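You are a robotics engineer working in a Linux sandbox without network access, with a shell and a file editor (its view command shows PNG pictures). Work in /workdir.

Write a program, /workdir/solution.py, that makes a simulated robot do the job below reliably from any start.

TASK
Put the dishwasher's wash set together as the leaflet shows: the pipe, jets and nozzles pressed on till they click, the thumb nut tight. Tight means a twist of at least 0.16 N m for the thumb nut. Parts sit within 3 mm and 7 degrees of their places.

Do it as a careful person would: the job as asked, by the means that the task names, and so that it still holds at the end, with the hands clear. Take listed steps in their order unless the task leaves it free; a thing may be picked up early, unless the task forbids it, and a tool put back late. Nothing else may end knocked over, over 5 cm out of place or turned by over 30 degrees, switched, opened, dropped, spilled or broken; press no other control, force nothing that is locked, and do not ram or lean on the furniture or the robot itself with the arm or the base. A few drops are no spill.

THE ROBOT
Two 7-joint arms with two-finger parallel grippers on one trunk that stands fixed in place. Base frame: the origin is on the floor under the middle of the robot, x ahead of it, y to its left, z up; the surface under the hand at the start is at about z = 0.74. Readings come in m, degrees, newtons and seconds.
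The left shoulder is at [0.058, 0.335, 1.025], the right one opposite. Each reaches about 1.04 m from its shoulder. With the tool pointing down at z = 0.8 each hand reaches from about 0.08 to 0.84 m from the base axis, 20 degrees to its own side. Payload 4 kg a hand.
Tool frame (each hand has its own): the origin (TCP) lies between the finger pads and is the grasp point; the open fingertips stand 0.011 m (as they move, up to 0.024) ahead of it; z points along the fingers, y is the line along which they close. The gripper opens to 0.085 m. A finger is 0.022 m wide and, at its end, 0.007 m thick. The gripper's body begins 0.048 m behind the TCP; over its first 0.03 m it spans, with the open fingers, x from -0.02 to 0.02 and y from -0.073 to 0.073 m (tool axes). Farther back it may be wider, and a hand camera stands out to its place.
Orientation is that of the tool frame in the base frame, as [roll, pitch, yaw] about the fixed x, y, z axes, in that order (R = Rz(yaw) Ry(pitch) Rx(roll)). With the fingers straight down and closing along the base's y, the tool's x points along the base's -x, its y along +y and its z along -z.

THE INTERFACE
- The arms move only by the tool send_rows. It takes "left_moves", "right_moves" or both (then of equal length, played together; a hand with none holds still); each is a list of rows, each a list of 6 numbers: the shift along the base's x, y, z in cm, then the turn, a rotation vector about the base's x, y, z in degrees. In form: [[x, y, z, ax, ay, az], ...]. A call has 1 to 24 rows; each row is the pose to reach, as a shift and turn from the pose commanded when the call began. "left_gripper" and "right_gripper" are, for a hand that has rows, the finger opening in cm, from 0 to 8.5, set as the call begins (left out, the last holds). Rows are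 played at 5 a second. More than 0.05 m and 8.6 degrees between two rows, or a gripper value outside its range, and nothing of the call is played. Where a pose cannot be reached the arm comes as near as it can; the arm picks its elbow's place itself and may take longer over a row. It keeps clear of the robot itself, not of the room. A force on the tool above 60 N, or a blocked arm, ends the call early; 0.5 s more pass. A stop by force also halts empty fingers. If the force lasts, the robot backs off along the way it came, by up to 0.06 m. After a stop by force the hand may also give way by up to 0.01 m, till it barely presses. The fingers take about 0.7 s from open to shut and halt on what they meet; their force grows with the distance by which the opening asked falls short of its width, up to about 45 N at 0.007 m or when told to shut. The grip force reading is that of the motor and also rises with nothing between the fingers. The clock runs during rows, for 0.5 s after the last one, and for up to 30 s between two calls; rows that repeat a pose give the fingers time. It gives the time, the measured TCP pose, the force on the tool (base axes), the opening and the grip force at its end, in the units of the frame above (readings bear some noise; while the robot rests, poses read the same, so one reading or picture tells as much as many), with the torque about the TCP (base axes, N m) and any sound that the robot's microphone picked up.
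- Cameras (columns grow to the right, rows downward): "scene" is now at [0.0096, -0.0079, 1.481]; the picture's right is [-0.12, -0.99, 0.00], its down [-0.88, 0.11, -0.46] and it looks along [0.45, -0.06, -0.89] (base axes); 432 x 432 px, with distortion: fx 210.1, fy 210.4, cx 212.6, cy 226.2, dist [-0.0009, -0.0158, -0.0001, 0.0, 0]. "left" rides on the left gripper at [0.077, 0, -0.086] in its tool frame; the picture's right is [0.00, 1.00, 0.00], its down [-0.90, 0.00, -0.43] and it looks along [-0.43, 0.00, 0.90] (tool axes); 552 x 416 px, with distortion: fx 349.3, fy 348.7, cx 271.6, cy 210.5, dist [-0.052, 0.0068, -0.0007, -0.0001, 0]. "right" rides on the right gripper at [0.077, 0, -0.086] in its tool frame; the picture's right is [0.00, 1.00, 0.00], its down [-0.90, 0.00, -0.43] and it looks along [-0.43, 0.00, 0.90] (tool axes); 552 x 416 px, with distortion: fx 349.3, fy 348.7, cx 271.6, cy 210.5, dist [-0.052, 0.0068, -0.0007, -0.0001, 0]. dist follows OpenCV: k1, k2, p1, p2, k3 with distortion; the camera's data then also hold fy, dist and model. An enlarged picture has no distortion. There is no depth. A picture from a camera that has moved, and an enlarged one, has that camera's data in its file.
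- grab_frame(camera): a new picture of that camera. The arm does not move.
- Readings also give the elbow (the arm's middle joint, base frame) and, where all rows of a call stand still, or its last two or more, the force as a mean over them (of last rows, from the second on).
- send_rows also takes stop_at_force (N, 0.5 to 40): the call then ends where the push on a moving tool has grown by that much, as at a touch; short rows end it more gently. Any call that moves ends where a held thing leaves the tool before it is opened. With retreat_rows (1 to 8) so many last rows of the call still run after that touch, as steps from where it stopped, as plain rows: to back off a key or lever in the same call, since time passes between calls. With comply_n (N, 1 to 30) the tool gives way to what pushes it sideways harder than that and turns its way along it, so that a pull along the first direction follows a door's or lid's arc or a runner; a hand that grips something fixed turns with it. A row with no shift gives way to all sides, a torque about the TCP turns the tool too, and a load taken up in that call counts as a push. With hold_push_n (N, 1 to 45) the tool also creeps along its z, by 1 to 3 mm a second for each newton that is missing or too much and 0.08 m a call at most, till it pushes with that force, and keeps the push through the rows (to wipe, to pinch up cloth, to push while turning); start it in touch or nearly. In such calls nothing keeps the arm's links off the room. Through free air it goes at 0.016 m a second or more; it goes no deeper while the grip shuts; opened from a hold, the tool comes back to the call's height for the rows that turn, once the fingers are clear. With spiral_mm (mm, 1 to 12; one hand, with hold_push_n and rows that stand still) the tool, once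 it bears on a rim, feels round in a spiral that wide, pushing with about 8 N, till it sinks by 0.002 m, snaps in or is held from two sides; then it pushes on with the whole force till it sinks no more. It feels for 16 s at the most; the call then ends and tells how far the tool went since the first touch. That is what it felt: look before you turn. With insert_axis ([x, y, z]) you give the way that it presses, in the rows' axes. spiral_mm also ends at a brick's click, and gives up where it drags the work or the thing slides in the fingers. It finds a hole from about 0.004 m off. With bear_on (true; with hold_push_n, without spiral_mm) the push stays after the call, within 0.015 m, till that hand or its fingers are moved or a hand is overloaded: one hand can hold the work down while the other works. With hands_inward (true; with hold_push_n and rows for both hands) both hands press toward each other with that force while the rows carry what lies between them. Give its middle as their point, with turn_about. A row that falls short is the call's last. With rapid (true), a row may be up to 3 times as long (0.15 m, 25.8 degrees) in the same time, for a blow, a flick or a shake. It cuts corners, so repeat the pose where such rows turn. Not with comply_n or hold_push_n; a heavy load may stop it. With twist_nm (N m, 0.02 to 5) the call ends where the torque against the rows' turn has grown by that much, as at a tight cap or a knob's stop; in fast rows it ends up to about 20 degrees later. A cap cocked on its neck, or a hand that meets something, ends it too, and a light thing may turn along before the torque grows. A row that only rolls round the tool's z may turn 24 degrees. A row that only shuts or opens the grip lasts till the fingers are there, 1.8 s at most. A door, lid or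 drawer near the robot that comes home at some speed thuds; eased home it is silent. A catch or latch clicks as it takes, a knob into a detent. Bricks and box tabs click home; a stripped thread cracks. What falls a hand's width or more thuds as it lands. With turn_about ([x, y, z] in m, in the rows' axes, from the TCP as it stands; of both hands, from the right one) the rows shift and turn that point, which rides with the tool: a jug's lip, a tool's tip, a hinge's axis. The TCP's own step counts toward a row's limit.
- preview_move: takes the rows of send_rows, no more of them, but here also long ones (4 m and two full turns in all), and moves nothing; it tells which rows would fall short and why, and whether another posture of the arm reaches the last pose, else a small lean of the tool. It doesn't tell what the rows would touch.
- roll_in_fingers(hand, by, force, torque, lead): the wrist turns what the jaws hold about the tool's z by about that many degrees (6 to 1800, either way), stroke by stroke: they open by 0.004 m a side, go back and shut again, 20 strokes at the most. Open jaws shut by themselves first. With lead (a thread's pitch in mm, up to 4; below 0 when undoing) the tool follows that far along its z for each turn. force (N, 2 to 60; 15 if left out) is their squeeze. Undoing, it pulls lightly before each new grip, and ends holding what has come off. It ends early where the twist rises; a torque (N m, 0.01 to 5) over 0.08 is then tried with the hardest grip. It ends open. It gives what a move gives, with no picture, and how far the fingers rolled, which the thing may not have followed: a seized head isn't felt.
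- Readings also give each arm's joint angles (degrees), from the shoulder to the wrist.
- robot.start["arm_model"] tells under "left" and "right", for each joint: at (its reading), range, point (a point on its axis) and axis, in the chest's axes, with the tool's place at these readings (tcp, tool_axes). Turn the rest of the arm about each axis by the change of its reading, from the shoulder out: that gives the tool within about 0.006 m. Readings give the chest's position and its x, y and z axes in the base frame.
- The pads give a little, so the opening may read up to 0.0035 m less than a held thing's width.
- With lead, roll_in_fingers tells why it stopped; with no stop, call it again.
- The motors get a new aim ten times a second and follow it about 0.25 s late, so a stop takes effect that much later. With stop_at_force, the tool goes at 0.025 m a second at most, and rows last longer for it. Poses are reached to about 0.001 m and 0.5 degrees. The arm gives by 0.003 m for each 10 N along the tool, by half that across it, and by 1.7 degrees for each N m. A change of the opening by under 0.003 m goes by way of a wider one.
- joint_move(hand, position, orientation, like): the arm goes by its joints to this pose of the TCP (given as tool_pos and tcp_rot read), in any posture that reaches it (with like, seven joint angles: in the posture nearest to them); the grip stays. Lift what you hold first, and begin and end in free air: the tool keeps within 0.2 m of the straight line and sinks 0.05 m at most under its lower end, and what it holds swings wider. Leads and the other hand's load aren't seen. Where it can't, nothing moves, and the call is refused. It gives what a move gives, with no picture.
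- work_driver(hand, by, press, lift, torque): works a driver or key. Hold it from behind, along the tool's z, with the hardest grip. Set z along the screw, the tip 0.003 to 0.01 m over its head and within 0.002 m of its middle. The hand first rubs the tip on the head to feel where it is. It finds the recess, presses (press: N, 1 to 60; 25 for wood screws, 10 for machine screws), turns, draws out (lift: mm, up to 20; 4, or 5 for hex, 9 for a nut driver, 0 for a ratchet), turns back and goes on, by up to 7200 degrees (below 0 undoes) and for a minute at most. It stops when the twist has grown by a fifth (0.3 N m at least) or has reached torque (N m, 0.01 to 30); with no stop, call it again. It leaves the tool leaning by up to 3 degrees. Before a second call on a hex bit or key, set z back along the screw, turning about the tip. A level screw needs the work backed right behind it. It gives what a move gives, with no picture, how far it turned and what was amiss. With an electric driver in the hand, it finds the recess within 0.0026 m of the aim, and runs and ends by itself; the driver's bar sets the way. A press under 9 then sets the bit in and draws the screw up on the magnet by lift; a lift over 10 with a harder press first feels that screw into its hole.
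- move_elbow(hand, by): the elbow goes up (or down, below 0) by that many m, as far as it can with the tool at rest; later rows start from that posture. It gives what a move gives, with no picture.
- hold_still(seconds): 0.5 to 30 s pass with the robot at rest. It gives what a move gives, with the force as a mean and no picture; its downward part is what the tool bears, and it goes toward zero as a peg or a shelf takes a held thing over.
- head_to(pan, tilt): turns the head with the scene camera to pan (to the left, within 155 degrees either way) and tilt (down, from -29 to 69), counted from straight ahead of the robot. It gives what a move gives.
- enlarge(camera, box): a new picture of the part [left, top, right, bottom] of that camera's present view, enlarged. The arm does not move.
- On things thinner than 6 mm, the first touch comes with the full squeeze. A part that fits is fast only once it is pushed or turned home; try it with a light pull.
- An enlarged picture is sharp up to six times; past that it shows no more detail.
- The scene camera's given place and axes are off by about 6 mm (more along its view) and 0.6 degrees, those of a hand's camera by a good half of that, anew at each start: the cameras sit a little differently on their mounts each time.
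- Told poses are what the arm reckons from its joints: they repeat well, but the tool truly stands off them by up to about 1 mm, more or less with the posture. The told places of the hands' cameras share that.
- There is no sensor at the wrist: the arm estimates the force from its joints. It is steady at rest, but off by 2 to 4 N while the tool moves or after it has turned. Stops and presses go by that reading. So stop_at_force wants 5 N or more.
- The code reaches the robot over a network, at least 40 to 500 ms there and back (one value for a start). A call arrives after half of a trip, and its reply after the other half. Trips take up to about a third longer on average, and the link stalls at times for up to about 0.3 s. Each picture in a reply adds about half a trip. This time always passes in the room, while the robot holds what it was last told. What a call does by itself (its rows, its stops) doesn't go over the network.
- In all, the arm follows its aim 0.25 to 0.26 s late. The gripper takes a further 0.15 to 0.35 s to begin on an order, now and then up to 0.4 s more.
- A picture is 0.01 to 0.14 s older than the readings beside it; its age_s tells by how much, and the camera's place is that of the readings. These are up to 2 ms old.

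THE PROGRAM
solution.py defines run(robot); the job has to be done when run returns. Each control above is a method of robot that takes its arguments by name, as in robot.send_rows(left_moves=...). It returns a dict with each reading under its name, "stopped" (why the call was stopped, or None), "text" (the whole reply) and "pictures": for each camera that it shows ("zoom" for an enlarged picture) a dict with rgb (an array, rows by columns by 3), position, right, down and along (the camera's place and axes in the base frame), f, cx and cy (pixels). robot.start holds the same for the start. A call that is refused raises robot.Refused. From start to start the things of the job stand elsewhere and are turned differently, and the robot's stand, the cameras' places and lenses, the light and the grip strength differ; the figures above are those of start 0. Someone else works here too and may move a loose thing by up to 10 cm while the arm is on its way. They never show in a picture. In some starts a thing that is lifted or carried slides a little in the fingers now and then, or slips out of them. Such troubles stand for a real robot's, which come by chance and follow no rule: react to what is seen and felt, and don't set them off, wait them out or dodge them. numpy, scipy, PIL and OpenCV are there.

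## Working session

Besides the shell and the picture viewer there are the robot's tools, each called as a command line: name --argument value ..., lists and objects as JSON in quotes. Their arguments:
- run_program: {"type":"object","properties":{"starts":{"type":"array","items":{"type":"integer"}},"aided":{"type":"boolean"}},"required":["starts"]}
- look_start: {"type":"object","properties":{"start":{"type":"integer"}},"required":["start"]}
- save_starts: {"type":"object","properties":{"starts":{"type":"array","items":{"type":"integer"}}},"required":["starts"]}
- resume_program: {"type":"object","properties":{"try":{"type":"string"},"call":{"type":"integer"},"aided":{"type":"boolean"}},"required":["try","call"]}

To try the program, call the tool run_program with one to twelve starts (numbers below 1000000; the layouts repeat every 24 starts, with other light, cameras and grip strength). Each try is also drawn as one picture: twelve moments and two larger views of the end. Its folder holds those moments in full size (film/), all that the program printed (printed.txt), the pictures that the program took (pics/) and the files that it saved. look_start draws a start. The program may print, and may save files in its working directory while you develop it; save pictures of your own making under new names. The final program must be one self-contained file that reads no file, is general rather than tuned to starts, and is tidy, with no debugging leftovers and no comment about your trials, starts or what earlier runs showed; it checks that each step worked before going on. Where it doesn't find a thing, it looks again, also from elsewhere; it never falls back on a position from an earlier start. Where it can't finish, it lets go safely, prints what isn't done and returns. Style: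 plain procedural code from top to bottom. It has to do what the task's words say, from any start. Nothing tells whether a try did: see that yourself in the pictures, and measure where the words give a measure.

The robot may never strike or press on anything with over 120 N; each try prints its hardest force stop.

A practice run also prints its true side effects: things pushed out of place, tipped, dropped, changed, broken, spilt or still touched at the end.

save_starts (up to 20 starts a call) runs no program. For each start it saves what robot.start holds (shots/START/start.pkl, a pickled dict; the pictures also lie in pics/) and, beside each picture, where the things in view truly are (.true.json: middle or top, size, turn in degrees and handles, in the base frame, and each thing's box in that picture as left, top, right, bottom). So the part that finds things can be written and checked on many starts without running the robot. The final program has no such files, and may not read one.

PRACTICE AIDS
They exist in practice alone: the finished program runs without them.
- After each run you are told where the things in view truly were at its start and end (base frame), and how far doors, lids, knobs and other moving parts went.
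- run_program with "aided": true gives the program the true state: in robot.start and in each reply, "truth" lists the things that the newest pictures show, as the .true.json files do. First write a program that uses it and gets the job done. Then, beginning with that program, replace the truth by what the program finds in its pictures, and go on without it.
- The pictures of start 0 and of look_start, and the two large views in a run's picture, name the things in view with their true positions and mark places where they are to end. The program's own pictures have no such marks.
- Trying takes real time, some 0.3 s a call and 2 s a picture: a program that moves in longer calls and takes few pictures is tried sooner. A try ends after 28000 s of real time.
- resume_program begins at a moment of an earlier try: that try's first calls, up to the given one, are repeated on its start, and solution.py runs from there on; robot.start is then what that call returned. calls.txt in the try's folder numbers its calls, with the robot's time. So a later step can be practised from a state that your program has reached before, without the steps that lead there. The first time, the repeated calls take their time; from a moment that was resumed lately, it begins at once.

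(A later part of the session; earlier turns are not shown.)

```bash
cd /workdir && cat src/3_finding.py src/4_motion.py
```

```text
# ---------------------------------------------------------------- finding things by colour

def colour_masks(view):
    """Masks of the job's colours, judged against the green table under the same light."""
    rgb = cv2.GaussianBlur(view["rgb"].astype(np.float32), (0, 0), 1.0) + 4
    red, blue = np.log(rgb[..., 0] / rgb[..., 1]), np.log(rgb[..., 2] / rgb[..., 1])
    green = (red + blue < -0.27) & (red < 0.03) & (blue > -0.45) & (blue < -0.05)
    if green.mean() < 0.01:
        return None
    red, blue = red - np.median(red[green]), blue - np.median(blue[green])
    light = rgb[..., 1] / np.median(rgb[..., 1][green])
    masks = dict(red=(red > 0.7) & (blue > -0.45), blue=(blue > 0.38) & (red < 0.08), yellow=blue < -0.45)
    plain = ~(masks["red"] | masks["blue"] | masks["yellow"])
    neutral = plain & (red + blue > 0.16) & (red < 0.45)
    masks.update(steel=neutral, white=neutral & (light > 0.85), grey=neutral | plain & (light < 0.35),
                 black=neutral & (light < 0.75) | plain & (light < 0.42))
    masks["table"] = (np.abs(red + blue) < 0.15) & (np.abs(red - blue) < 0.2)
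    return masks


def find_table(view):
    """The table's frame, with x pointing away from the robot, and its half depth and half width."""
    masks = colour_masks(view)
    if masks is None:
        return None
    top = cv2.morphologyEx(masks["table"].astype(np.uint8), cv2.MORPH_OPEN, np.ones((5, 5)))
    _, labels, stats, _ = cv2.connectedComponentsWithStats(top)
    areas = np.append(0, stats[1:, cv2.CC_STAT_AREA])
    points = back_project(view, np.argwhere(areas[labels] > 0.1 * areas.max())[::3, ::-1], TABLE_Z)[:, :2]
    points = points[np.linalg.norm(points, axis=1) < 1.6].astype(np.float32)
    if len(points) < 300:
        return None
    middle, (depth, width), yaw = cv2.minAreaRect(points)
    if depth > width:
        depth, width, yaw = width, depth, yaw + 90
    yaw = heading(middle) + wrap(yaw - heading(middle), 180)
    return frame((*middle, TABLE_Z), yaw), np.array([depth, width]) / 2


def table_spots(step, border):
    place, half = world["table"]
    xs, ys = (np.arange(border - extent, extent - border, step) for extent in half)
    return moved(place, np.stack(np.meshgrid(xs, ys, 0), -1).reshape(-1, 3))


def scan_table():
    """One large, sharp view of the whole table, pieced together from enlarged head pictures."""
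    whole = take_picture("scene")
    world["table"] = find_table(whole) or world["table"]
    size = np.array(whole["size"])
    spots = table_spots(0.03, 0)
    pixels = np.clip(project(whole, np.vstack([spots, spots + [0, 0, 0.06]])), 0, size)
    low, high = pixels.min(0), pixels.max(0)
    zoom = 3.2
    side = size[0] / zoom
    mosaic = dict(whole, f=zoom * whole["f"], centre=zoom * (whole["centre"] - low), size=tuple(map(int, zoom * (high - low))))
    tiles = [whole]
    for x in between([low[0] - 3], [max(low[0], high[0] - side) + 3], side - 8)[:, 0]:
        column = pixels[(pixels[:, 0] >= x) & (pixels[:, 0] <= x + side), 1]
        for y in np.arange(column.max() + 3, column.min() + 8, 8 - side):
            corner = np.clip([x, y - side], 0, size - side)
            tiles.append(take_picture("scene", [*corner, *(corner + side)]))
    mosaic["rgb"] = np.zeros((*mosaic["size"][::-1], 3), np.uint8)
    for tile in tiles:
        scale = mosaic["f"] / tile["f"]
        warp = np.column_stack([scale * np.eye(2), mosaic["centre"] - scale * tile["centre"]])
        cv2.warpAffine(tile["rgb"], warp, mosaic["size"], mosaic["rgb"], borderMode=cv2.BORDER_TRANSPARENT)
    return mosaic


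def best_match(view, field, inside, outsides, spots, yaws):
    """The place where the inside points are on the field's +1 and each set of outside points on its -1."""
    if not len(spots):
        return -1.0, None
    probes = np.vstack([inside, *outsides])
    weights = np.concatenate([np.full(len(inside), 0.5 / len(inside))]
                             + [np.full(len(points), -0.5 / len(points) / len(outsides)) for points in outsides])

    def scores(spots, stride):
        return np.array([sample(field, project(view, spots[:, None] + moved(frame(yaw=yaw), probes[::stride]))) @ weights[::stride]
                         for yaw in yaws])

    spots = spots[np.argsort(scores(spots, 5).max(0))[-100:]]
    table = scores(spots, 1)
    yaw, spot = np.unravel_index(table.argmax(), table.shape)
    return table.max(), frame(spots[spot], yaws[yaw])


def signed(mask, sight):
    return cv2.GaussianBlur(2 * mask.astype(np.float32) - 1, (0, 0), 1.2) * sight


def spots_on(view, field, step, height):
    """The spots of the table above which the field is set at this height."""
    spots = table_spots(step, 0.01)
    return spots[sample(field, project(view, spots[:, None] + [0, 0, height]))[:, 0] > 0.3]


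def find_plate(view, masks):
    field = signed(masks["steel"], open_sight(view))
    inside = np.vstack([rectangle_outline(157, 87, 0, 20), rectangle_outline(135, 40, 0, 20)[-20:]])[:, 0]
    outsides = [rectangle_outline(175, 105, 0, 20)[:, 0], np.vstack([circle_outline(11, 0, hole, 6) for hole in HOLES])[:, 0]]
    spots = spots_on(view, cv2.dilate(field, np.ones((15, 15))), 0.008, PLATE_HEIGHT) + [0, 0, PLATE_HEIGHT]
    score, place = best_match(view, field, inside, outsides, spots, np.arange(0, 360, 4))
    dbg("plate score", score)  #dbg
    if score < 0.5:
        return None
    guesses = [guess @ frame(yaw=yaw) for guess in spread_out(place, 0.008, 0.002) for yaw in range(-3, 4)]
    return fit_place(view, in_sight(view, plate_outline(), place), guesses, [0.003, 0.003, 0, 0, 0, 1])[0]


def find_leaflet(view, masks):
    sight = open_sight(view, solids_of(of_kind("plate", True)), 0.004)
    field = signed(~masks["table"], sight)
    inside = on_leaflet(np.linspace(-203, 203, 15), [8, 40, 80, 160])
    outsides = [on_leaflet(np.linspace(-200, 200, 30), -9), on_leaflet([-222, 222], np.arange(5, 120, 10))]
    yaws = heading(world["table"][0][:, 0]) + np.arange(-30, 31, 2)
    score, place = best_match(view, field, inside, outsides, spots_on(view, field, 0.008, 0.06), yaws)
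    dbg("leaflet score", score)  #dbg
    if score < 0.45:
        return None
    a, b, c, d = on_leaflet([-212, 212], [0, 303]) / MM
    outline = np.vstack([line_outline(*ends, 8) for ends in [(a, b), (a, c), (b, d), (c, d)]])
    guesses = [guess @ frame(yaw=yaw) for guess in spread_out(place, 0.015, 0.003) for yaw in range(-3, 4)]
    return fit_place(view, in_sight(view, outline, place), guesses, [0.003, 0.003, 0, 0, 0, 1])[0]


def match_arm(view, field, kind):
    length, near, far, top = PARTS[kind]["bar"]
    rails = [np.vstack([between((end * 28, side * (near + out), top), (end * (length - 12), side * (far + out), top), 10)
                        for end in (-1, 1) for side in (-1, 1)]) * MM for out in (-4, 8)]
    beyond = np.array([(end * (length + x), 0, top) for end in (-1, 1) for x in (4, 8, 12, 16)]) * MM
    hub = circle_outline(PARTS[kind]["marks"][0][0] - 4, PARTS[kind]["marks"][0][1], count=12)[:, 0]
    spots = spots_on(view, cv2.dilate(field, np.ones((11, 11))), 0.004, top * MM)
    return best_match(view, field, np.vstack([rails[0], hub]), [np.vstack([rails[1], beyond])], spots, np.arange(0, 180, 2))


def match_upright(view, field, kind, blob):
    middle = np.vstack(SOLIDS[kind])[:, 2].max() / 2
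    spots = back_project(view, blob[::1 + len(blob) // 400], table_height() + middle) - [0, 0, middle]
    spots = spots[(np.abs(moved(np.linalg.inv(world["table"][0]), spots)[:, :2]) < world["table"][1] - 0.012).all(1)]
    if not len(spots):
        return -1.0, None
    spot = spots.mean(0)
    centre = project(view, spot + [0, 0, middle])
    rim = project(view, spot + silhouette(view, kind, frame(spot), 24)[:, 0]) - centre
    band = unit(rim) * (1.5 + 0.002 * pixels_per_metre(view, spot))
    inside, outside = (back_project(view, centre + offsets, spot[2] + middle) - spot
                       for offsets in (np.vstack([rim - 0.6 * band, 0.6 * rim[::2]]), rim + band))
    return best_match(view, field, inside, [outside], spots, [0])


def find_parts(view, masks, sight):
    """The loose parts that this view shows, as (kind, place)."""
    found, sight = [], sight.copy()
    for kind in ARMS:
        if world["needed"][kind]:
            score, place = match_arm(view, signed(masks["steel"], sight), kind)
            dbg_note(kind, score, place)  #dbg
            if score > 0.7:
                found.append((kind, place))
            blank_out(sight, view, solids_of([dict(kind=kind, place=place)] if score > 0.7 else of_kind(kind, False)), 0.003)
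    matches = []
    on_table = blank_out(np.ones_like(sight), view, [np.vstack([table_spots(0.02, -0.02) + [0, 0, z] for z in (0, 0.07)])]) < sight
    for kind, part in PARTS.items():
        if kind not in ARMS and world["needed"][kind]:
            field = signed(ndimage.binary_fill_holes(masks[part["colour"]] & on_table), sight)
            count, labels, stats, _ = cv2.connectedComponentsWithStats((field > 0.2).astype(np.uint8))
            matches += [(*match_upright(view, field, kind, np.argwhere(labels == i)[:, ::-1]), kind)
                        for i in range(1, count) if stats[i, cv2.CC_STAT_AREA] > 20]
    for score, place, kind in sorted(matches, key=lambda match: -match[0]):
        taken = sum(other == kind for other, _ in found)
        if score > 0.45: dbg_note(kind, score, place)  #dbg
        if score > 0.6 and taken < world["needed"][kind]:
            solids = solids_of([dict(kind=kind, place=place)])
            if sample(sight, project(view, np.vstack(solids))).mean() > 0.5:
                found.append((kind, place))
                blank_out(sight, view, solids)
    return found


def note_parts(view):
    """Bring the list of loose parts up to date with what this view shows."""
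    masks = colour_masks(view)
    if masks is None:
        return
    sight = open_sight(view, solids_of([thing for thing in world["things"] if thing["seated"]]), 0.003)
    for thing in world["things"]:
        if not thing["seated"] and sample(masks["table"] * sight, project(view, np.vstack(solids_of([thing])))).mean() > 0.75:
            forget(thing)
    for kind, place in find_parts(view, masks, sight):
        place = turn_to_handle(view, place) if kind == "basket" else place
        forget(nearest_loose(kind, place, 0.02))
        remember(kind, place)
    for kind, count in world["needed"].items():
        for thing in of_kind(kind, False)[:-count - 1]:
            forget(thing)
    dbg_things(view)  #dbg


def turn_to_handle(view, place):
    """A basket's place, turned so that its x runs along the handle."""
    outline = np.vstack([rectangle_outline(HANDLE[0], HANDLE[1], HANDLE[3], 2), circle_outline(27.7, 38)])
    guesses = [guess @ frame(yaw=yaw) for guess in spread_out(place, 0.003, 0.001) for yaw in range(0, 180, 4)]
    blur = max(0.8, 0.7 * MM * pixels_per_metre(view, place[:3, 3]))
    return guesses[np.argmax(edge_agreement(view, outline, guesses, blur))]


# ---------------------------------------------------------------- reach, clearance and moves

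def arm_shape(hand, poses):
    """The likely elbow and wrist for these poses, and the forearm's direction in the tool's axes."""
    up, tilt, side = np.array([0, 0, 1.0]), np.radians(poses[..., 4:]), toward(poses[..., 3])
    axes = [side * np.cos(tilt) + up * np.sin(tilt), toward(poses[..., 3] - 90), side * np.sin(tilt) - up * np.cos(tilt)]
    wrist = poses[..., :3] - WRIST_TO_TCP * axes[2]
    reach = np.linalg.norm(wrist - SHOULDER[hand], axis=-1, keepdims=True)
    line = (wrist - SHOULDER[hand]) / reach
    left = unit(np.cross(up, line))
    along = np.minimum((UPPER_ARM ** 2 - FOREARM ** 2 + reach ** 2) / (2 * reach), UPPER_ARM)
    swivel = 0.94 * np.cross(line, left) + 0.34 * SIDE[hand] * left
    elbow = SHOULDER[hand] + along * line + np.sqrt(UPPER_ARM ** 2 - along ** 2) * swivel
    return elbow, wrist, np.array([(unit(wrist - elbow) * axis).sum(-1) for axis in axes])


def strain(hand, poses):
    """0 for an easy pose, 1 where the arm nears one of its limits."""
    elbow, wrist, forearm = arm_shape(hand, poses)
    line = wrist - SHOULDER[hand]
    reach, roll, bend = np.linalg.norm(line, axis=-1), heading(forearm), np.degrees(np.arccos(forearm[2]))
    twist = np.abs(wrap(roll - poses[..., 3] + heading(line.T)))
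    lean = ((elbow - SHOULDER[hand]) * toward(heading(line.T))).sum(-1)
    ranges = [(reach, 0.66, 0.726), (reach, 0.33, 0.262), (np.abs(roll), 120, 158), (bend, 100, 114),
              (bend, 32, 16), (twist, 50, 90), (lean, 0.09, 0.02), (-SIDE[hand] * heading(line.T), 55, 80)]
    return np.maximum(0, np.max([(value - easy) / (limit - easy) for value, easy, limit in ranges], axis=0))


def obstacles(without=None):
    points = np.vstack([np.zeros((0, 3))] + solids_of([thing for thing in world["things"] if thing is not without]))
    return points[np.unique(np.round(points / 0.004) @ [1, 1e3, 1e6], return_index=True)[1]]


def box_distance(points, place, boxes):
    local = (points - place[:3, 3]) @ place[:3, :3]
    near = local[((local > boxes[:, 0].min(0) - AMPLE_ROOM) & (local < boxes[:, 1].max(0) + AMPLE_ROOM)).all(1)].T[:, None]
    low, high = boxes.transpose(1, 2, 0)[..., None]
    return np.maximum(low - near, near - high).max(0).min(initial=AMPLE_ROOM)


def clearance(hand, poses, gap, points, load=None):
    """For each pose, the room between the hand, its forearm and its load and everything else."""
    boxes, rooms = hand_boxes(gap), []
    to_table, (depth, width) = np.linalg.inv(world["table"][0]), world["table"][1]
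    for pose, elbow, wrist in zip(poses, *arm_shape(hand, np.array(poses))[:2]):
        tool = tool_frame(pose)
        x, y, z = moved(to_table @ tool, corners(boxes[2:]).reshape(-1, 3)).T
        slope = np.degrees(np.arcsin(unit(elbow - wrist)[2]))
        forearm = np.array([[(0, -0.05, -0.05), (FOREARM, 0.05, 0.05)]])
        room = [box_distance(points, tool, boxes), box_distance(points, frame(wrist, heading(elbow - wrist), slope), forearm),
                z.min() + 0.004, depth + WALL_GAP - x.max(), width + WALL_GAP - np.abs(y).max()]
        if load:
            room.append(box_distance(points, tool @ load["hold"], bounds_of(load["kind"])))
        rooms.append(min(room))
    return np.array(rooms)


def turn_between(a, b):
    return Rotation.from_matrix(b[:3, :3] @ a[:3, :3].T).as_rotvec(degrees=True)


def aim_of(hand):
    return pose_of(world["aim"][hand])


def send(hand, poses, gap=None, **options):
    """Play these poses as rows, and keep track of the pose that the arm has been told to hold."""
    start = world["aim"][hand]
    options[hand + "_moves"] = [np.append(100 * (pose[:3] - start[:3, 3]), turn_between(start, tool_frame(pose))).tolist()
                                for pose in poses]
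    if gap is not None:
        options[hand + "_gripper"] = float(100 * gap)
    reply = command("send_rows", **options)
    world["aim"][hand] = tool_frame(poses[-1])
    if "hold_push_n" in options:
        world["aim"][hand] = tool_now(hand)
    elif reply["stopped"]:
        path = np.array([pose_of(start), *poses])
        path[:, 3] = np.unwrap(path[:, 3], period=360)
        path = np.linspace(path[:-1], path[1:], 100).reshape(-1, 5)
        miss = np.linalg.norm(wrap(path - pose_of(tool_now(hand))) * [1, 1, 1, MM, MM], axis=1)
        world["aim"][hand] = tool_frame(path[miss.argmin()])
    return reply


def trim_aim(hand):
    """At rest in free air the tool stands where it was told to, give or take a little noise."""
    aim, tool = world["aim"][hand], tool_now(hand)
    shift, turn = tool[:3, 3] - aim[:3, 3], turn_between(aim, tool)
    aim[:3, 3] += shift * (1 if np.linalg.norm(shift) > 1.2 * MM else 0.25)
    aim[:3, :3] = nudge(turn=turn * (1 if np.linalg.norm(turn) > 0.9 else 0.25))[:3, :3] @ aim[:3, :3]


def glide(hand, goal, step=0.025, **options):
    """Go to a pose in a straight line."""
    start = aim_of(hand)
    change = wrap(goal - start)
    rows = min(22, 1 + int(max(np.linalg.norm(change[:3]) / step, np.linalg.norm(change[3:]) / 7)))
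    return send(hand, [start + change * (i + 1) / rows for i in range(rows)], **options)


def set_gap(hand, gap):
    return send(hand, [aim_of(hand)], gap)


def to_polar(hand, pose, roll=None):
    """A pose as the wrist's bearing and distance from the shoulder, height, relative yaw and tilt."""
    _, wrist, forearm = arm_shape(hand, pose)
    line = wrist - SHOULDER[hand]
    roll = heading(forearm) if roll is None else roll
    return np.array([heading(line), np.hypot(*line[:2]), pose[2], roll + wrap(pose[3] - heading(line) - roll), pose[4]])


def from_polar(hand, polar, reach=0.7255):
    """The poses for these polar values, drawn in where the arm would fall short."""
    bearing, distance, height, yaw, tilt = np.transpose(polar)
    rise = height + WRIST_TO_TCP * np.cos(np.radians(tilt)) - SHOULDER[hand][2]
    distance = np.minimum(distance, np.sqrt(reach ** 2 - rise ** 2))
    lean = WRIST_TO_TCP * np.sin(np.radians(tilt))
    x, y, _ = (SHOULDER[hand] + distance[:, None] * toward(bearing) + lean[:, None] * toward(bearing + yaw)).T
    return np.column_stack([x, y, height, bearing + yaw, tilt])


def route(hand, knots):
    """Poses through these polar knots, three to a row."""
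    polar = np.vstack([np.linspace(a, b, 40) for a, b in zip(knots, knots[1:])])
    change = np.diff(from_polar(hand, polar), axis=0)
    rows = np.maximum(np.linalg.norm(change[:, :3], axis=1) / 0.044, np.linalg.norm(change[:, 3:], axis=1) / 7.8)
    rows = np.append(0, np.cumsum(rows + 1e-9))
    stops = np.linspace(0, rows[-1], 3 * int(np.ceil(rows[-1])) + 1)
    return from_polar(hand, np.column_stack([np.interp(stops, rows, values) for values in polar.T]))


def find_route(hand, goal, gap, load):
    """The shortest of a family of routes that keeps clear of everything known."""
    start, roll = aim_of(hand), wrist_roll(hand)
    first, last = to_polar(hand, start, roll), to_polar(hand, goal)
    routes = [route(hand, [first, last])]
    for back in (0, 0.08):
        ends = [to_polar(hand, pose - [*(back * tool_frame(pose)[:3, 2]), 0, 0], near)
                for pose, near in [(start, roll), (goal, last[3])]]
        lowest = max(ends[0][2], ends[1][2])
        for height in np.arange(lowest, max(lowest + 0.01, TABLE_Z + 0.38), 0.035):
            for distance in (0.8, 0.58, 0.45):
                tops = [np.array([end[0], min(end[1], distance), height, *end[3:]]) for end in ends]
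                routes.append(route(hand, [first, ends[0], *tops, ends[1], last]))
    other = other_hand(hand)
    points = np.vstack([obstacles(), *arm_surface(other, reading(other, "elbow"), tool_now(other))])
    best = np.inf, None
    for poses in sorted(routes, key=len):
        cost = len(poses) / 3 + 60 * max(0, strain(hand, poses).max() - max(1.0, strain(hand, start)))
        if cost < best[0]:
            room = clearance(hand, poses, gap, points, load)
            wanted = [0.8 * room[i] + 0.1 * np.linalg.norm(poses[:, :3] - poses[i, :3], axis=1) for i in (0, -1)]
            cost += 3000 * max(0, np.max(np.minimum(np.minimum(*wanted), 0.9 * AMPLE_ROOM) - room))
            if cost < best[0]:
                best = cost, poses
                dbg_room = room.min()  #dbg
    dbg("route", hand, len(best[1]) // 3, "cost", best[0], "room", dbg_room * 1000, "strain", strain(hand, best[1]).max(), "to", goal)  #dbg
    return best[1]


def other_hand(hand):
    return "right" if hand == "left" else "left"


def travel(hand, goal, gap=None, load=None):
    """Go to a pose through free air; tells whether the hand got there."""
    poses = find_route(hand, goal, max(gap or 0, reading(hand, "finger_gap")), load)
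    rows = [poses[1], *poses[3:-1:3], poses[-2], goal, goal]
    for part in np.array_split(rows, 1 + (len(rows) - 1) // 22):
        stopped = send(hand, part, gap)["stopped"]
        if stopped:
            break
    trim_aim(hand)
    return not stopped and np.linalg.norm(tool_now(hand)[:3, 3] - goal[:3]) < 0.004


def park(hand):
    """Swing the arm aside, to where it hides least of the table from the head camera."""
    eye = frame((0, 0, 1.48), heading(world["table"][0][:, 3]), 40) * [1, -1, -1, 1]
    view = dict(frame=eye, f=100, centre=np.array([150, 150]))
    spots = project(view, table_spots(0.05, 0.05))
    ahead = heading(world["table"][0][:3, 3] - SHOULDER[hand])
    yaw = np.clip(wrist_roll(hand), -100, 100)
    swings = np.arange(30, 121, 10)
    poses = from_polar(hand, [(ahead + SIDE[hand] * swing, 0.37, TABLE_Z + 0.29, yaw, 0) for swing in swings])
    costs = swings / 1000 + 100 * (AMPLE_ROOM - clearance(hand, poses, WIDE_OPEN, obstacles()))
    for i, pose in enumerate(poses):
        arm = arm_surface(hand, arm_shape(hand, pose)[0], tool_frame(pose))
        costs[i] += 1 - sample(blank_out(np.ones((300, 300), np.float32), view, arm), spots).mean()
    travel(hand, poses[costs.argmin()], WIDE_OPEN)
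    world["parked"].add(hand)


def bring_in(hand):
    """Give this hand the table to itself."""
    if other_hand(hand) not in world["parked"]:
        park(other_hand(hand))
    world["parked"].discard(hand)


def park_both():
    for hand in SIDE:
        if hand not in world["parked"]:
            park(hand)
```

```bash
cd /workdir && cat src/5_survey.py src/6_planning.py
```

```text
# ---------------------------------------------------------------- surveying and measuring

def viewpoint(hand, points, distance, yaws, tilts=(-10, 5, 20, 35, 48), solids=()):
    """The pose from which the hand camera sees most of these points, and the share that it sees."""
    target, polar = points.mean(0), []
    for yaw in heading(target - SHOULDER[hand]) + np.array(yaws):
        for tilt in tilts:
            for way in (distance, distance + 0.06):
                camera = hand_view(hand, tool_frame([0, 0, 0, yaw, tilt]))["frame"]
                polar.append(to_polar(hand, np.array([*(target - moved(camera, (0, -0.15 * way, way))), yaw, tilt])))
    poses = from_polar(hand, polar, 0.7)
    poses = poses[strain(hand, poses) < 0.9]
    best, things = (-1.0, None), obstacles()
    for pose in poses:
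        view = hand_view(hand, tool_frame(pose))
        ray = view["frame"][:3, 3] - target
        score = sample(open_sight(view, solids), project(view, points)).mean()
        score -= 0.05 * strain(hand, pose) + 0.3 * (1 - unit(ray)[2]) + abs(np.linalg.norm(ray) - distance)
        if score > best[0] and clearance(hand, [pose], WIDE_OPEN, things)[0] > 0.025:
            best = score, pose
    return best


def calibrate(hand):
    """Look at the plate from several sides to learn where it is and how the hand camera sits."""
    bring_in(hand)
    turn = np.sign(wrist_roll(hand)) or 1
    views = []
    for yaw, tilts, end in [(115, (-10, 5), 1), (40, (30, 42), -1), (-40, (15, 30, 42), 1), (-115, (-10, 5), -1)]:
        points = moved(world["plate"], plate_outline()[:, 0] * [0.7, 1, 1] + [0.06 * end, 0, 0])
        score, pose = viewpoint(hand, points, 0.33, turn * yaw + np.array([-20, 0, 20]), tilts)
        dbg("view", hand, score, pose)  #dbg
        if score > 0 and travel(hand, pose, WIDE_OPEN):
            views.append(take_picture(hand))
    if not views:
        return views
    fits = [fit_place(view, in_sight(view, plate_outline(), world["plate"]), spread_out(world["plate"], 0.03, 0.002),
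                      [0.003, 0.003, 0.004, 0, 0, 1]) for view in views]
    plate = max(fits, key=lambda fit: fit[1])[0]
    plate[:3, 3] = [*np.median([place[:2, 3] for place, _ in fits], axis=0), TABLE_Z + PLATE_HEIGHT]
    outlines = [in_sight(view, plate_outline(), plate) for view in views]

    def segments(x):
        return [project(corrected(view, x[4:]), moved(plate @ frame(x[:3], x[3]), outline)) for view, outline in zip(views, outlines)]

    spread = [0.005, 0.005, 0.002, 1] + [0.004, 0.004, 0.006] + [0.5] * 3 + [0.1] * 3
    x, quality = fit_edges(views, segments, spread, [12, 8, 5, 3, 2, 1.5, 1.5])
    dbg("calibrated", hand, len(views), "q", quality, plate @ frame(x[:3], x[3]), x[4:7] * 1000, x[7:], [round(f[1], 2) for f in fits])  #dbg
    if quality > 0.6:
        world["correction"][hand], world["plate_for"][hand] = x[4:], plate @ frame(x[:3], x[3])
    return [corrected(view) for view in views]


def correct_head_camera(view, seen):
    """Correct the head camera, which saw the plate at this place, by where the plate truly is."""
    start = world["correction"]["scene"] + np.pad((world["plate"] - seen)[:3, 3] @ view["frame"][:3, :3], (0, 6))
    outline = moved(world["plate"], in_sight(view, plate_outline(), seen))
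    x, quality = fit_edges([view], lambda x: [project(corrected(view, start + x), outline)],
                           [0.012] * 3 + [0.7] * 3 + [0] * 3, [6, 4, 2, 1.5, 1.5])
    dbg("head", quality, (start + x)[:3] * 1000, x[3:6])  #dbg
    world["correction"]["scene"] = start + x if quality > 0.6 else start
    return corrected(view)


def face_table():
    """Turn the head to the middle of the table, searching for it if need be."""
    for pan in (None, 0, 60, -60):
        if pan is not None:
            command("head_to", pan=pan, tilt=50)
        world["table"] = find_table(take_picture("scene"))
        if world["table"]:
            command("head_to", pan=float(heading(world["table"][0][:, 3])), tilt=54)
            return True
    return False


def note_fixtures(view, masks):
    world["things"] = []
    remember("plate", world["plate"], True)
    leaflet = find_leaflet(view, masks)
    if leaflet is not None:
        remember("leaflet", leaflet, True)


def survey():
    """Find the table, the plate, the leaflet and the parts, and calibrate all three cameras."""
    for _ in range(3):
        if not face_table():
            continue
        world["parked"].clear()
        park_both()
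        view = scan_table()
        masks = colour_masks(view)
        seen = find_plate(view, masks)
        if seen is None:
            continue
        world["plate"] = seen
        note_fixtures(view, masks)
        far, near = sorted(SIDE, key=lambda hand: -np.linalg.norm(SHOULDER[hand] - seen[:3, 3]))
        views = calibrate(far) + calibrate(near)
        if near in world["plate_for"]:
            world["plate"] = world["plate_for"][near]
            view = correct_head_camera(view, seen)
            note_fixtures(view, masks)
            for view in [view, *views]:
                note_parts(view)
            return True
    return False


# ---------------------------------------------------------------- planning grips

def grips(kind):
    """The ways to hold a part, as (cost, width, tool frame in the part's frame), the best first."""
    width, height = PARTS[kind]["grip"]
    ways = [(0, width, 0, height, 0)]
    if kind == "basket":
        ways += [(2, 55, 0, 31, yaw) for yaw in range(0, 180, 20)]
    if kind in ARMS:
        length, near, far, top = PARTS[kind]["bar"]
        ways += [(0.8, width, 0, height, side * PARTS[kind]["slant"]) for side in (-1, 1)]
        ways += [(cost + 0.7, width, 0, height + 6, yaw) for cost, *_, yaw in ways]
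        ways += [(3 + abs(x) / 30, 2 * np.interp(abs(x), [26, length], [near, far]), x, top - 10, 0) for x in (-95, -35, 35, 95)]
    result = []
    for cost, width, x, height, yaw in ways:
        for tilt in (0, 10, -10, 20, -20, 28, -28, 36, 44):
            sine, cosine = np.sin(np.radians(abs(tilt))), np.cos(np.radians(tilt))
            aside = 6 * np.clip(tilt / 30, -1, 1)
            contact = tool_frame([x * MM, 0, (height + (11 - abs(aside)) * sine + 4 * cosine) * MM, yaw, tilt])
            result.append((cost + abs(tilt) / 22, width * MM, contact @ frame((aside * MM, 0, 4 * MM - fingertip(width * MM)))))
    return sorted(result, key=lambda grip: grip[0])


def seat_of(hand, kind, index):
    if kind in CARRIER:
        near, far = PARTS[CARRIER[kind]]["studs"]
        stud = frame(((-near, near, -far, far)[index] * MM, 0, 0))
        return on_plate(hand, SPINDLE, PARTS[kind]["seat"], world["swing"][CARRIER[kind]]) @ stud
    xy = HOLES[index] if kind == "basket" else SOCKET if kind == "pipe" else SPINDLE
    return on_plate(hand, xy, PARTS[kind]["seat"], ARMS.get(kind, 0))


def is_round(kind):
    return kind != "basket" and kind not in ARMS


def table_site(place, points):
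    """A site is where a part is taken or put: its place, the obstacles, how far the hand has to
    rise straight up from there, and the heights from which the part may be let go."""
    return dict(place=place, points=points, rise=HOVER, drops=[0.0])


def seat_site(kind, index):
    carrier = of_kind(CARRIER[kind], True)[0] if kind in CARRIER else None
    slides = not PARTS[kind].get("clicks") and kind != "nut"
    return dict(place=seat_of(None, kind, index), points=obstacles(carrier), rise=(PARTS[kind]["entry"] + 25) * MM,
                drops=np.arange(0, 0.36 * PARTS[kind]["entry"] if slides else 1, 4) * MM)


def within_reach(hand, kind, site, grip):
    spins = range(0, 360, 15 if is_round(kind) else 180)
    tools = [site["place"] @ frame(yaw=spin) @ grip for spin in spins]
    poses = np.array([pose_of(tool) for tool in tools])
    effort = np.maximum(strain(hand, poses), strain(hand, raised(poses, site["rise"])))
    return [(cost, pose) for cost, pose in zip(effort, poses) if cost < 1]


def with_room(hand, site, width, options):
    """Those of the (cost, pose) options where the hand has room, as (cost, pose, drop)."""
    result, gap = [], width + FINGER_PLAY
    for cost, pose in options:
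        drop = next((drop for drop in site["drops"] if clearance(hand, [raised(pose, drop)], gap, site["points"]) > 0.003), None)
        if drop is not None:
            way = [raised(pose, height) for height in np.linspace(drop, site["rise"], 4)]
            room = clearance(hand, way, gap, site["points"])
            if room.min() > 0.003:
                result.append((cost + 1.5 * max(0, 1 - room.min() / 0.012) + 1 - room.mean() / AMPLE_ROOM, pose, drop))
    return result


def plan_move(kind, source, target):
    """The easiest way for one hand to take a part from one site to the other, or None."""
    best = dict(cost=np.inf)
    for grip_cost, width, grip in grips(kind):
        for hand in SIDE:
            base = grip_cost + 0.2 * (hand in world["parked"])
            picks, puts = (within_reach(hand, kind, site, grip) for site in (source, target))
            if base >= best["cost"] or not picks or not puts:
                continue
            picks = with_room(hand, source, width, picks)
            puts = with_room(hand, target, width, puts) if picks else []
            rolls = [[to_polar(hand, option[1])[3] for option in options] for options in (picks, puts)]
            for (pick_cost, pick, _), pick_roll in zip(picks, rolls[0]):
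                for (put_cost, put, drop), put_roll in zip(puts, rolls[1]):
                    cost = base + pick_cost + put_cost + (abs(pick_roll - wrist_roll(hand)) + abs(put_roll - pick_roll)) / 600
                    if cost < best["cost"]:
                        best = dict(cost=cost, hand=hand, width=width, pick=pick, put=put, drop=drop, source=source, target=target)
    return best if "hand" in best else None


def free_places(kind, points, near, far):
    """Free places on the table that suit the hand nearer to each of two points, the best first."""
    spots = table_spots(0.04, 0.06)
    spots[:, 2] = table_height()
    cost = 0.3 * np.linalg.norm(spots - near, axis=1)
    for point in (near, far):
        shoulder = min(SHOULDER.values(), key=lambda shoulder: np.linalg.norm(shoulder - point))
        cost += 10 * (np.linalg.norm((spots - shoulder)[:, :2], axis=1) - 0.5) ** 2
    to_table = np.linalg.inv(world["table"][0])
    for spot in spots[np.argsort(cost)]:
        for yaw in (0,) if is_round(kind) else range(0, 180, 30):
            place = frame(spot, yaw)
            on_table = (np.abs(moved(to_table @ place, corners(bounds_of(kind)))[..., :2]) < world["table"][1] - 0.02).all()
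            column = bounds_of(kind) + [(-0.015, -0.015, 0), (0.015, 0.015, 0.3)]
            if on_table and box_distance(points, place, column) == AMPLE_ROOM:
                yield place


def plan_relay(kind, source, seat):
    """A move to a place on the table from where the part can be seated."""
    plans = []
    for _, place in zip(range(90), free_places(kind, source["points"], source["place"][:3, 3], seat["place"][:3, 3])):
        stop = table_site(place, source["points"])
        first = plan_move(kind, source, stop)
        second = first and plan_move(kind, stop, seat)
        if second:
            plans.append(dict(first, cost=first["cost"] + second["cost"], relay=True))
            if len(plans) == 6:
                break
    return min(plans, key=lambda plan: plan["cost"], default=None)


def plan_step(kind, index):
    """Choose a loose part for this seat and plan its move, by way of the table if need be."""
    seat = seat_site(kind, index)
    things = sorted(of_kind(kind, False), key=lambda thing: np.linalg.norm((thing["place"] - seat["place"])[:2, 3]))
    for planner in (plan_move, plan_relay):
        for thing in things:
            plan = planner(kind, table_site(thing["place"], obstacles(thing)), seat)
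            if plan:
                dbg("plan", plan["hand"], "relay" * ("relay" in plan), plan["cost"], plan["width"], plan["pick"], plan["put"], plan["drop"])  #dbg
                return plan
    return None
```

```bash
cd /workdir && cat src/7_handling.py src/8_job.py src/9_debug.py; cat dev/build.py dev/ed.py dev/lib.py; ls dev runs
```

```text
# ---------------------------------------------------------------- measuring parts closely

def radius_of(kind):
    return max(radius for profile in PARTS[kind]["body"] for radius, _ in profile) * MM


def measure_loose(hand, kind, place):
    """The exact place of the loose part that is thought to be here, or None if it isn't."""
    view = take_close_up(hand, middle_of(kind, place), radius_of(kind) + (0.04 if kind in ARMS else 0.025))
    reach = 0.012
    for _ in range(2):
        outline = in_sight(view, part_outline(view, kind, place), place, solids_of(of_kind("plate", True) if place[2, 3] < TABLE_Z + 0.03 else []))
        place, quality = fit_place(view, outline, spread_out(place, reach, 0.001), [0.002, 0.002, 0, 0, 0, 0 if is_round(kind) else 3])
        if kind == "basket" and reach:
            place = turn_to_handle(view, place)
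        reach = 0
    dbg("measured", kind, place, quality)  #dbg
    return place if quality > 0.6 else None


def measure_held(hand, load):
    """Update how the part sits in the fingers; tells whether it sits well enough to be seated."""
    tool, kind = tool_now(hand), load["kind"]
    place = tool @ load["hold"]
    view = take_close_up(hand, middle_of(kind, place), radius_of(kind) + 0.02)
    outline = in_sight(view, part_outline(view, kind, place), place)
    guesses = [place @ frame((x * MM, 0, z * MM)) for x in range(-3, 4) for z in (0,)]
    seen, quality = fit_place(view, outline, guesses, [0.002, 0.0005, 0.002, 0, 2, 0])
    change = np.linalg.inv(place) @ seen
    dbg("held", kind, change[:3, 3] * 1000, turn_between(frame(), change), quality)  #dbg
    return True


def measure_height(hand, kind, seat):
    """How far above its seat a part is, or None if it doesn't show there."""
    view = take_close_up(hand, middle_of(kind, seat), radius_of(kind) + 0.025 + PARTS[kind]["entry"] * MM / 3)
    above = [points for points in solids_of([thing for thing in world["things"] if thing["seated"]])]
    above = [points[points[:, 2] > middle_of(kind, seat)[2] + 0.012] for points in above]
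    outline = in_sight(view, part_outline(view, kind, seat), seat, above)
    guesses = [seat @ frame((0, 0, z * MM)) for z in np.arange(-3, PARTS[kind]["entry"] + 3, 0.7)]
    place, quality = fit_place(view, outline, guesses, [0.0003, 0.0003, 0.002, 0, 0, 0 if is_round(kind) else 3])
    dbg("seated", kind, (np.linalg.inv(seat) @ place), quality)  #dbg
    return place[2, 3] - seat[2, 3] if quality > 0.5 else None


def measure_plate(view):
    """Refine where this hand finds the plate, in the arm's present posture."""
    hand = view["camera"]
    plate = on_plate(hand)
    on_top = solids_of([thing for thing in world["things"] if thing["seated"] and thing["kind"] in PARTS])
    outline = in_sight(view, plate_outline(), plate, on_top + solids_of(of_kind("plate", True))[1:4])
    place, quality = fit_place(view, outline, [plate], [0.0005, 0.0005, 0.0003, 0, 0, 0.15])
    dbg("plate", len(outline), np.linalg.inv(plate) @ place, quality)  #dbg


def measure_swing(view, kind, span):
    """Note how far a spray arm has turned on the spindle; tells whether the view showed it."""
    hand = view["camera"]
    place = on_plate(hand, SPINDLE, PARTS[kind]["seat"], world["swing"][kind])
    above = [thing for thing in world["things"] if thing["seated"] and thing["place"][2, 3] > place[2, 3] + 0.005]
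    guesses = [place @ frame(yaw=yaw) for yaw in np.arange(-span, span + 0.1, 0.25)]
    outline = in_sight(view, bar_outline(kind), place, solids_of(above))
    seen, quality = fit_place(view, outline, guesses, [0.0004, 0.0003, 0.0005, 0, 0, 1])
    swing = heading((np.linalg.inv(on_plate(hand)) @ seen)[:, 0])
    dbg("swing", kind, len(outline), np.linalg.inv(place) @ seen, swing, quality)  #dbg
    if quality > 0.5:
        turn = place @ frame(yaw=swing - world["swing"][kind]) @ np.linalg.inv(place)
        for thing in world["things"]:
            if thing["seated"] and kind in (thing["kind"], CARRIER.get(thing["kind"])):
                thing["place"] = turn @ thing["place"]
        world["swing"][kind] = swing
    return quality > 0.5


# ---------------------------------------------------------------- handling parts

def holds(hand, width):
    return abs(reading(hand, "finger_gap") - width + 0.001) < 0.0035


def height_above(hand, pose):
    return reading(hand, "tool_pos")[2] - pose[2]


def pick_up(kind, plan):
    """Look at the part closely, grip it and lift it; returns the load, or None."""
    hand, width, expected = plan["hand"], plan["width"], plan["source"]["place"]
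    bring_in(hand)
    if not travel(hand, raised(plan["pick"], HOVER), min(WIDE_OPEN, width + 0.04)):
        return None
    note_parts(take_picture(hand))
    thing = nearest_loose(kind, expected, 0.02)
    place = measure_loose(hand, kind, thing["place"]) if thing else None
    if place is None:
        forget(thing)
        return None
    turn = 0 if is_round(kind) else wrap(heading(place[:, 0]) - heading(expected[:, 0]), 180)
    thing["place"] = place = frame(place[:3, 3], heading(expected[:, 0]) + turn)
    pose = pose_of(place @ np.linalg.inv(expected) @ tool_frame(plan["pick"]))
    if abs(turn) > 12 or strain(hand, pose) > 1 or clearance(hand, [pose], width + FINGER_PLAY, obstacles(thing)) < 0.002:
        return None
    reply = send(hand, [raised(aim_of(hand) + wrap(pose - aim_of(hand)) / 2, HOVER / 2 - 0.004)]
                 + list(between(raised(pose, HOVER - 0.015), pose, 0.02)), width + FINGER_PLAY, stop_at_force=12)
    if not reply["stopped"]:
        set_gap(hand, 0)
    dbg("gripped", (tool_now(hand)[:3, 3] - pose[:3]) * 1000, reading(hand, "finger_gap") * 1000, reading(hand, "wrist_force"))  #dbg
    load = None
    if holds(hand, width):
        forget(thing)
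        if is_round(kind):
            place = frame(place[:3, 3], pose[3])
        load = dict(kind=kind, width=width, hold=np.linalg.inv(tool_now(hand)) @ place)
        load["hold"][1, 3] = 0
    else:
        set_gap(hand, width + FINGER_PLAY)
    glide(hand, raised(pose, HOVER))
    return load


def pose_for(load, place, near):
    """The hand's pose, close to the planned one, that brings its load to this place."""
    grip = np.linalg.inv(load["hold"])
    spin = wrap(near[3] - pose_of(place @ grip)[3])
    spin = spin if is_round(load["kind"]) else 180 * round(spin / 180)
    pose = pose_of(place @ frame(yaw=spin) @ grip)
    pose[:3] += (place - tool_frame(pose) @ load["hold"])[:3, 3]
    return pose


def let_go(hand, load, rise):
    set_gap(hand, load["width"] + FINGER_PLAY)
    glide(hand, raised(aim_of(hand), rise))


def set_down(hand, load, place, near):
    pose = pose_for(load, place, near)
    if travel(hand, raised(pose, HOVER), load=load) and holds(hand, load["width"]):
        glide(hand, raised(pose, -0.001), stop_at_force=8)
        let_go(hand, load, HOVER)
        remember(load["kind"], place)


def clicked(reply):
    return any(line.startswith("heard") and ("snap" in line or "click" in line) for line in reply["text"].splitlines())


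def push_home(hand, kind, goal, drop):
    """Lower the held part into its seat, feeling round if it lands on a rim; tells whether it went home."""
    clicks = PARTS[kind].get("clicks")
    way = between(raised(goal, (PARTS[kind]["entry"] + 14) * MM), raised(goal, -0.014 if clicks else drop - 0.0005), 0.02)

    def is_home(reply):
        dbg("pushed", (reading(hand, "tool_pos") - goal[:3]) * 1000, "drop", drop * 1000, clicked(reply))  #dbg
        return clicked(reply) if clicks else height_above(hand, goal) < drop + 0.0025

    if is_home(send(hand, way, stop_at_force=12)):
        return True
    return is_home(send(hand, [aim_of(hand)] * 2, hold_push_n=14 if clicks else 9, spiral_mm=3, insert_axis=[0, 0, -1]))


def put_on(plan, load, index):
    """Carry the part to its seat and push it home; the hand keeps hold of it."""
    hand, kind = plan["hand"], load["kind"]
    for attempt in range(3):
        hover = raised(pose_for(load, seat_of(hand, kind, index), plan["put"]), plan["target"]["rise"])
        if not travel(hand, hover, load=load) or not holds(hand, load["width"]) or not measure_held(hand, load):
            return False
        view = take_picture(hand)
        view["robot"] += solids_of([dict(kind=kind, place=tool_now(hand) @ load["hold"])])
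        measure_plate(view)
        if kind in CARRIER:
            measure_swing(view, CARRIER[kind], 4)
        if push_home(hand, kind, pose_for(load, seat_of(hand, kind, index), plan["put"]), plan["drop"]):
            return True
        glide(hand, raised(aim_of(hand), hover[2] - aim_of(hand)[2]))
    return False


def begin(robot):
    world.update(robot=robot, reading=robot.start, things=[], parked=set(), plate_for={}, swing=dict(ARMS),
                 correction={camera: np.zeros(9) for camera in ("scene", *SIDE)},
                 needed={kind: sum(kind == step[0] for step in STEPS) for kind in PARTS})
    world["aim"] = {hand: tool_now(hand) for hand in SIDE}


def fit_part(kind, index):
    for _ in range(5):
        plan = plan_step(kind, index)
        if plan is None:
            park_both()
            note_parts(scan_table())
            continue
        hand, load = plan["hand"], pick_up(kind, plan)
        if load is None:
            continue
        if plan.get("relay"):
            set_down(hand, load, plan["target"]["place"], plan["put"])
            continue
        if not put_on(plan, load, index):
            if holds(hand, load["width"]):
                return False
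            dbg("DROPPED")  #dbg
            command("hold_still", seconds=2)
            park_both()
            note_parts(scan_table())
            continue
        if kind == "nut":
            return True
        let_go(hand, load, max(0.05, plan["target"]["rise"] - plan["drop"]))
        seat = seat_of(hand, kind, index)
        measure_height(hand, kind, seat)
        remember(kind, seat, True)
        world["needed"][kind] -= 1
        if kind in ARMS or kind in CARRIER:
            measure_swing(take_picture(hand), CARRIER.get(kind, kind), 6)
        return True
    return False


def run(robot):
    begin(robot)
    if not survey():
        return
    for kind, index in STEPS:
        dbg_state((kind, index))  #dbg
        if not fit_part(kind, index):
            print("not done", kind, index)
            break
    dbg_state("end")  #dbg
# ---- development only
import pickle, time, os, traceback
DBG = dict(n=0, k=0, out=".", quiet=False, notes=[], log=None)
def fmt(v):
    if isinstance(v, np.ndarray) and v.shape == (4, 4):
        return "<%.1f %.1f %.1f y%.1f t%.1f>" % (*(v[:3, 3] * 1000), heading(v[:, 0]), np.degrees(np.arccos(np.clip(v[2, 2], -1, 1))))
    if isinstance(v, np.ndarray) and v.shape == (5,):
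        return "[%.1f %.1f %.1f y%.0f t%.0f]" % (*(v[:3] * 1000), wrap(v[3]), v[4])
    if isinstance(v, np.ndarray) and v.ndim: return "(" + " ".join(fmt(x) for x in v) + ")"
    if isinstance(v, (float, np.floating, np.ndarray)): return "%.3g" % v
    return str(v)
def dbg(*a):
    if not DBG["quiet"]:
        with open(DBG["out"] + "/log.txt", "a") as f: print("%d %.0f" % (DBG["n"], world["reading"]["t"]), *map(fmt, a), file=f)
def dbg_call(name, arguments, reply):
    DBG["n"] += 1
    if DBG["log"] is None: DBG["log"] = open("calls.pkl", "wb"); pickle.dump(world["robot"].start, DBG["log"])
    if DBG["log"]:
        r = dict(reply); r["pictures"] = {k: dict(p, rgb=cv2.imencode(".png", p["rgb"])[1].tobytes()) for k, p in (reply.get("pictures") or {}).items()}
        pickle.dump((name, arguments, r), DBG["log"]); DBG["log"].flush()
    if "left_tool_pos" in reply:
        known = ('tool_pos', 'tcp_rot', 'wrist_force', 'torque', 'finger_gap', 'finger_force', 'joint angles', 'elbow', 'chest position', 'chest axes', 'head pan, tilt', 'mean force')
        extra = [l[:110] for l in reply["text"].split("\n") if l and not l.split(":")[0].endswith(known) and not l.startswith("t:") and "joints allow" not in l and "mean force" not in l]
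        opts = {k: v for k, v in arguments.items() if not k.endswith(("moves", "gripper"))}
        h = arguments.get("hand") or ("left" if "left_moves" in arguments else "right")
        if extra or opts:
            dbg("   >", name if name != "send_rows" else "", opts, pose_of(tool_now(h)), "F", reading(h, "wrist_force"), "T", reading(h, "torque"), "gap", reading(h, "finger_gap") * 1000, *extra)
def dbg_save(im, tag):
    DBG["k"] += 1
    if not DBG["quiet"]: cv2.imwrite("%s/d%03d_%03d_%s.jpg" % (DBG["out"], DBG["n"], DBG["k"], tag), im[..., ::-1], [1, 88])
def dbg_dots(im, uv, col):
    for u, v in uv:
        if abs(u) < 5e3 and abs(v) < 5e3: cv2.circle(im, (int(u * 16), int(v * 16)), 14, col, -1, cv2.LINE_AA, 4)
def dbg_fit(views, segs, ok):
    i = 0
    tag = [f.name for f in traceback.extract_stack() if f.name not in ("dbg_fit", "fit_edges", "fit_place", "<listcomp>", "<genexpr>")][-1]
    for v, s in zip(views, segs):
        im = v["rgb"].copy(); k = ok[i:i + len(s)]; i += len(s)
        dbg_dots(im, s[k, 0], (0, 255, 255)); dbg_dots(im, s[~k, 0], (255, 0, 255)); dbg_save(im, tag)
def dbg_note(kind, score, place):
    if place is not None: DBG["notes"].append("%s %.2f (%.0f %.0f)" % (kind, score, *(place[:2, 3] * 1000)))
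def dbg_things(view):
    dbg("seen", view["camera"], "; ".join(DBG["notes"])); DBG["notes"] = []
    im = (view["rgb"] * (.6 + .4 * open_sight(view)[..., None])).astype(np.uint8)
    for t in world["things"]:
        for s in solids_of([t]):
            s = s[(s - view["frame"][:3, 3]) @ view["frame"][:3, 2] > 0.02]
            if len(s) > 2: cv2.polylines(im, [cv2.convexHull(np.clip(project(view, s), -9999, 9999).round().astype(np.int32))], True, (255, 0, 255), 1)
        u = project(view, t["place"][:3, 3])
        if abs(u).max() < 3000: cv2.putText(im, t["kind"], (int(u[0]) + 12, int(u[1])), 0, .4, (255, 255, 255), 1)
    dbg_save(im, "things")
def dbg_state(tag):
    dbg("=====", tag)
    if DBG["log"]: pickle.dump({k: v for k, v in world.items() if k not in ("robot", "reading")}, open("state%03d.pkl" % DBG["n"], "wb"))
# build.py final | dev [extra.py ...] [state=runs/x/stateNNN.pkl]
import glob,sys,base64
mode=sys.argv[1]
s=''.join(open(p).read() for p in sorted(glob.glob('/workdir/src/[1-8]_*.py')))
if mode=='final':
    s='\n'.join(l for l in s.split('\n') if not l.rstrip().endswith('#dbg')).rstrip()+'\n';assert 'dbg' not in s.lower()
else:
    s+='\n'+open('/workdir/src/9_debug.py').read()
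    for a in sys.argv[2:]:
        if a.startswith('state='): s+='\nSTATE=%r\n'%base64.b64encode(open(a[6:],'rb').read())
        else: s+='\n'+open(a).read()
compile(s,'solution.py','exec');open('/workdir/solution.py','w').write(s);print(len(s.split('\n')),'lines')
import glob
def rep(old,new,count=1):
    hits=[p for p in sorted(glob.glob('/workdir/src/*.py')) if old in open(p).read()]
    n=sum(open(p).read().count(old) for p in hits)
    assert n>=1 and (count is None or n==count),(n,old[:80])
    for p in hits:
        s=open(p).read().replace(old,new);open(p,'w').write(s)
def setfn(name,code):
    import re
    for p in sorted(glob.glob('/workdir/src/*.py')):
        s=open(p).read();m=re.search(r'^def %s\(.*?(?=^\S|\Z)'%name,s,re.S|re.M)
        if m:
            open(p,'w').write(s[:m.start()]+(code.strip('\n')+'\n\n\n' if code.strip() else '')+s[m.end():]);return
    assert 0,name
# exec this to get the program's functions offline
import glob,pickle,os,shutil,sys,json
for _f in sorted(glob.glob('/workdir/src/[1-9]_*.py')): exec(compile(open(_f).read(),_f,'exec'))
np.set_printoptions(precision=4,suppress=True,linewidth=200)
def outdir(d='/tmp/o'):
    shutil.rmtree(d,ignore_errors=True);os.makedirs(d);DBG.update(out=d,log=False,n=0,k=0)
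def load_calls(run):
    f=open(f'/workdir/runs/{run}/calls.pkl','rb');start=pickle.load(f);C=[]
    while True:
        try: c=pickle.load(f)
        except Exception: break
        C.append(c)
    return start,C
def decode(r):
    return dict(r,pictures={k:dict(p,rgb=cv2.imdecode(np.frombuffer(p['rgb'],np.uint8),1)) if isinstance(p['rgb'],bytes) else p for k,p in r.get('pictures',{}).items()})
class EndOfLog(BaseException): pass
class Replay:
    class Refused(Exception): pass
    def __init__(s,start,C): s.start=start;s.C=C;s.i=0
    def __getattr__(s,name):
        def f(**kw):
            if s.i>=len(s.C) or s.C[s.i][0]!=name: raise EndOfLog(f'call {s.i+1}: {name}')
            s.i+=1;return decode(s.C[s.i-1][2])
        return f
def mont(ims,cols,fn='/tmp/a.png',sc=1):
    ims=[cv2.resize(i,None,fx=sc,fy=sc,interpolation=cv2.INTER_AREA) for i in ims]
    h=max(i.shape[0] for i in ims);w=max(i.shape[1] for i in ims);M=np.zeros((h*((len(ims)+cols-1)//cols),w*cols,3),np.uint8)
    for k,i in enumerate(ims): M[k//cols*h:k//cols*h+i.shape[0],k%cols*w:k%cols*w+i.shape[1]]=i
    cv2.imwrite(fn,M[...,::-1])
dev:
base0.py
base1.py
base2.py
base3.py
build.py
e1.py
e2.py
e3.py
e4.py
e5.py
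ed.py
lib.py
lm.py
ls_truth.py
m1.py
m2.py
m3.py
m4.py
m5.py
m6.py
m7.py
mont.py
plan_test.py
show.py
vis0.py
x_survey.py

runs:
001_start0
003_start0
004_start0
005_start0
006_start0
007_start0
008_start0
008_start1
008_start10
008_start11
008_start3
008_start4
008_start6
008_start8
009_start8
010_start2
```

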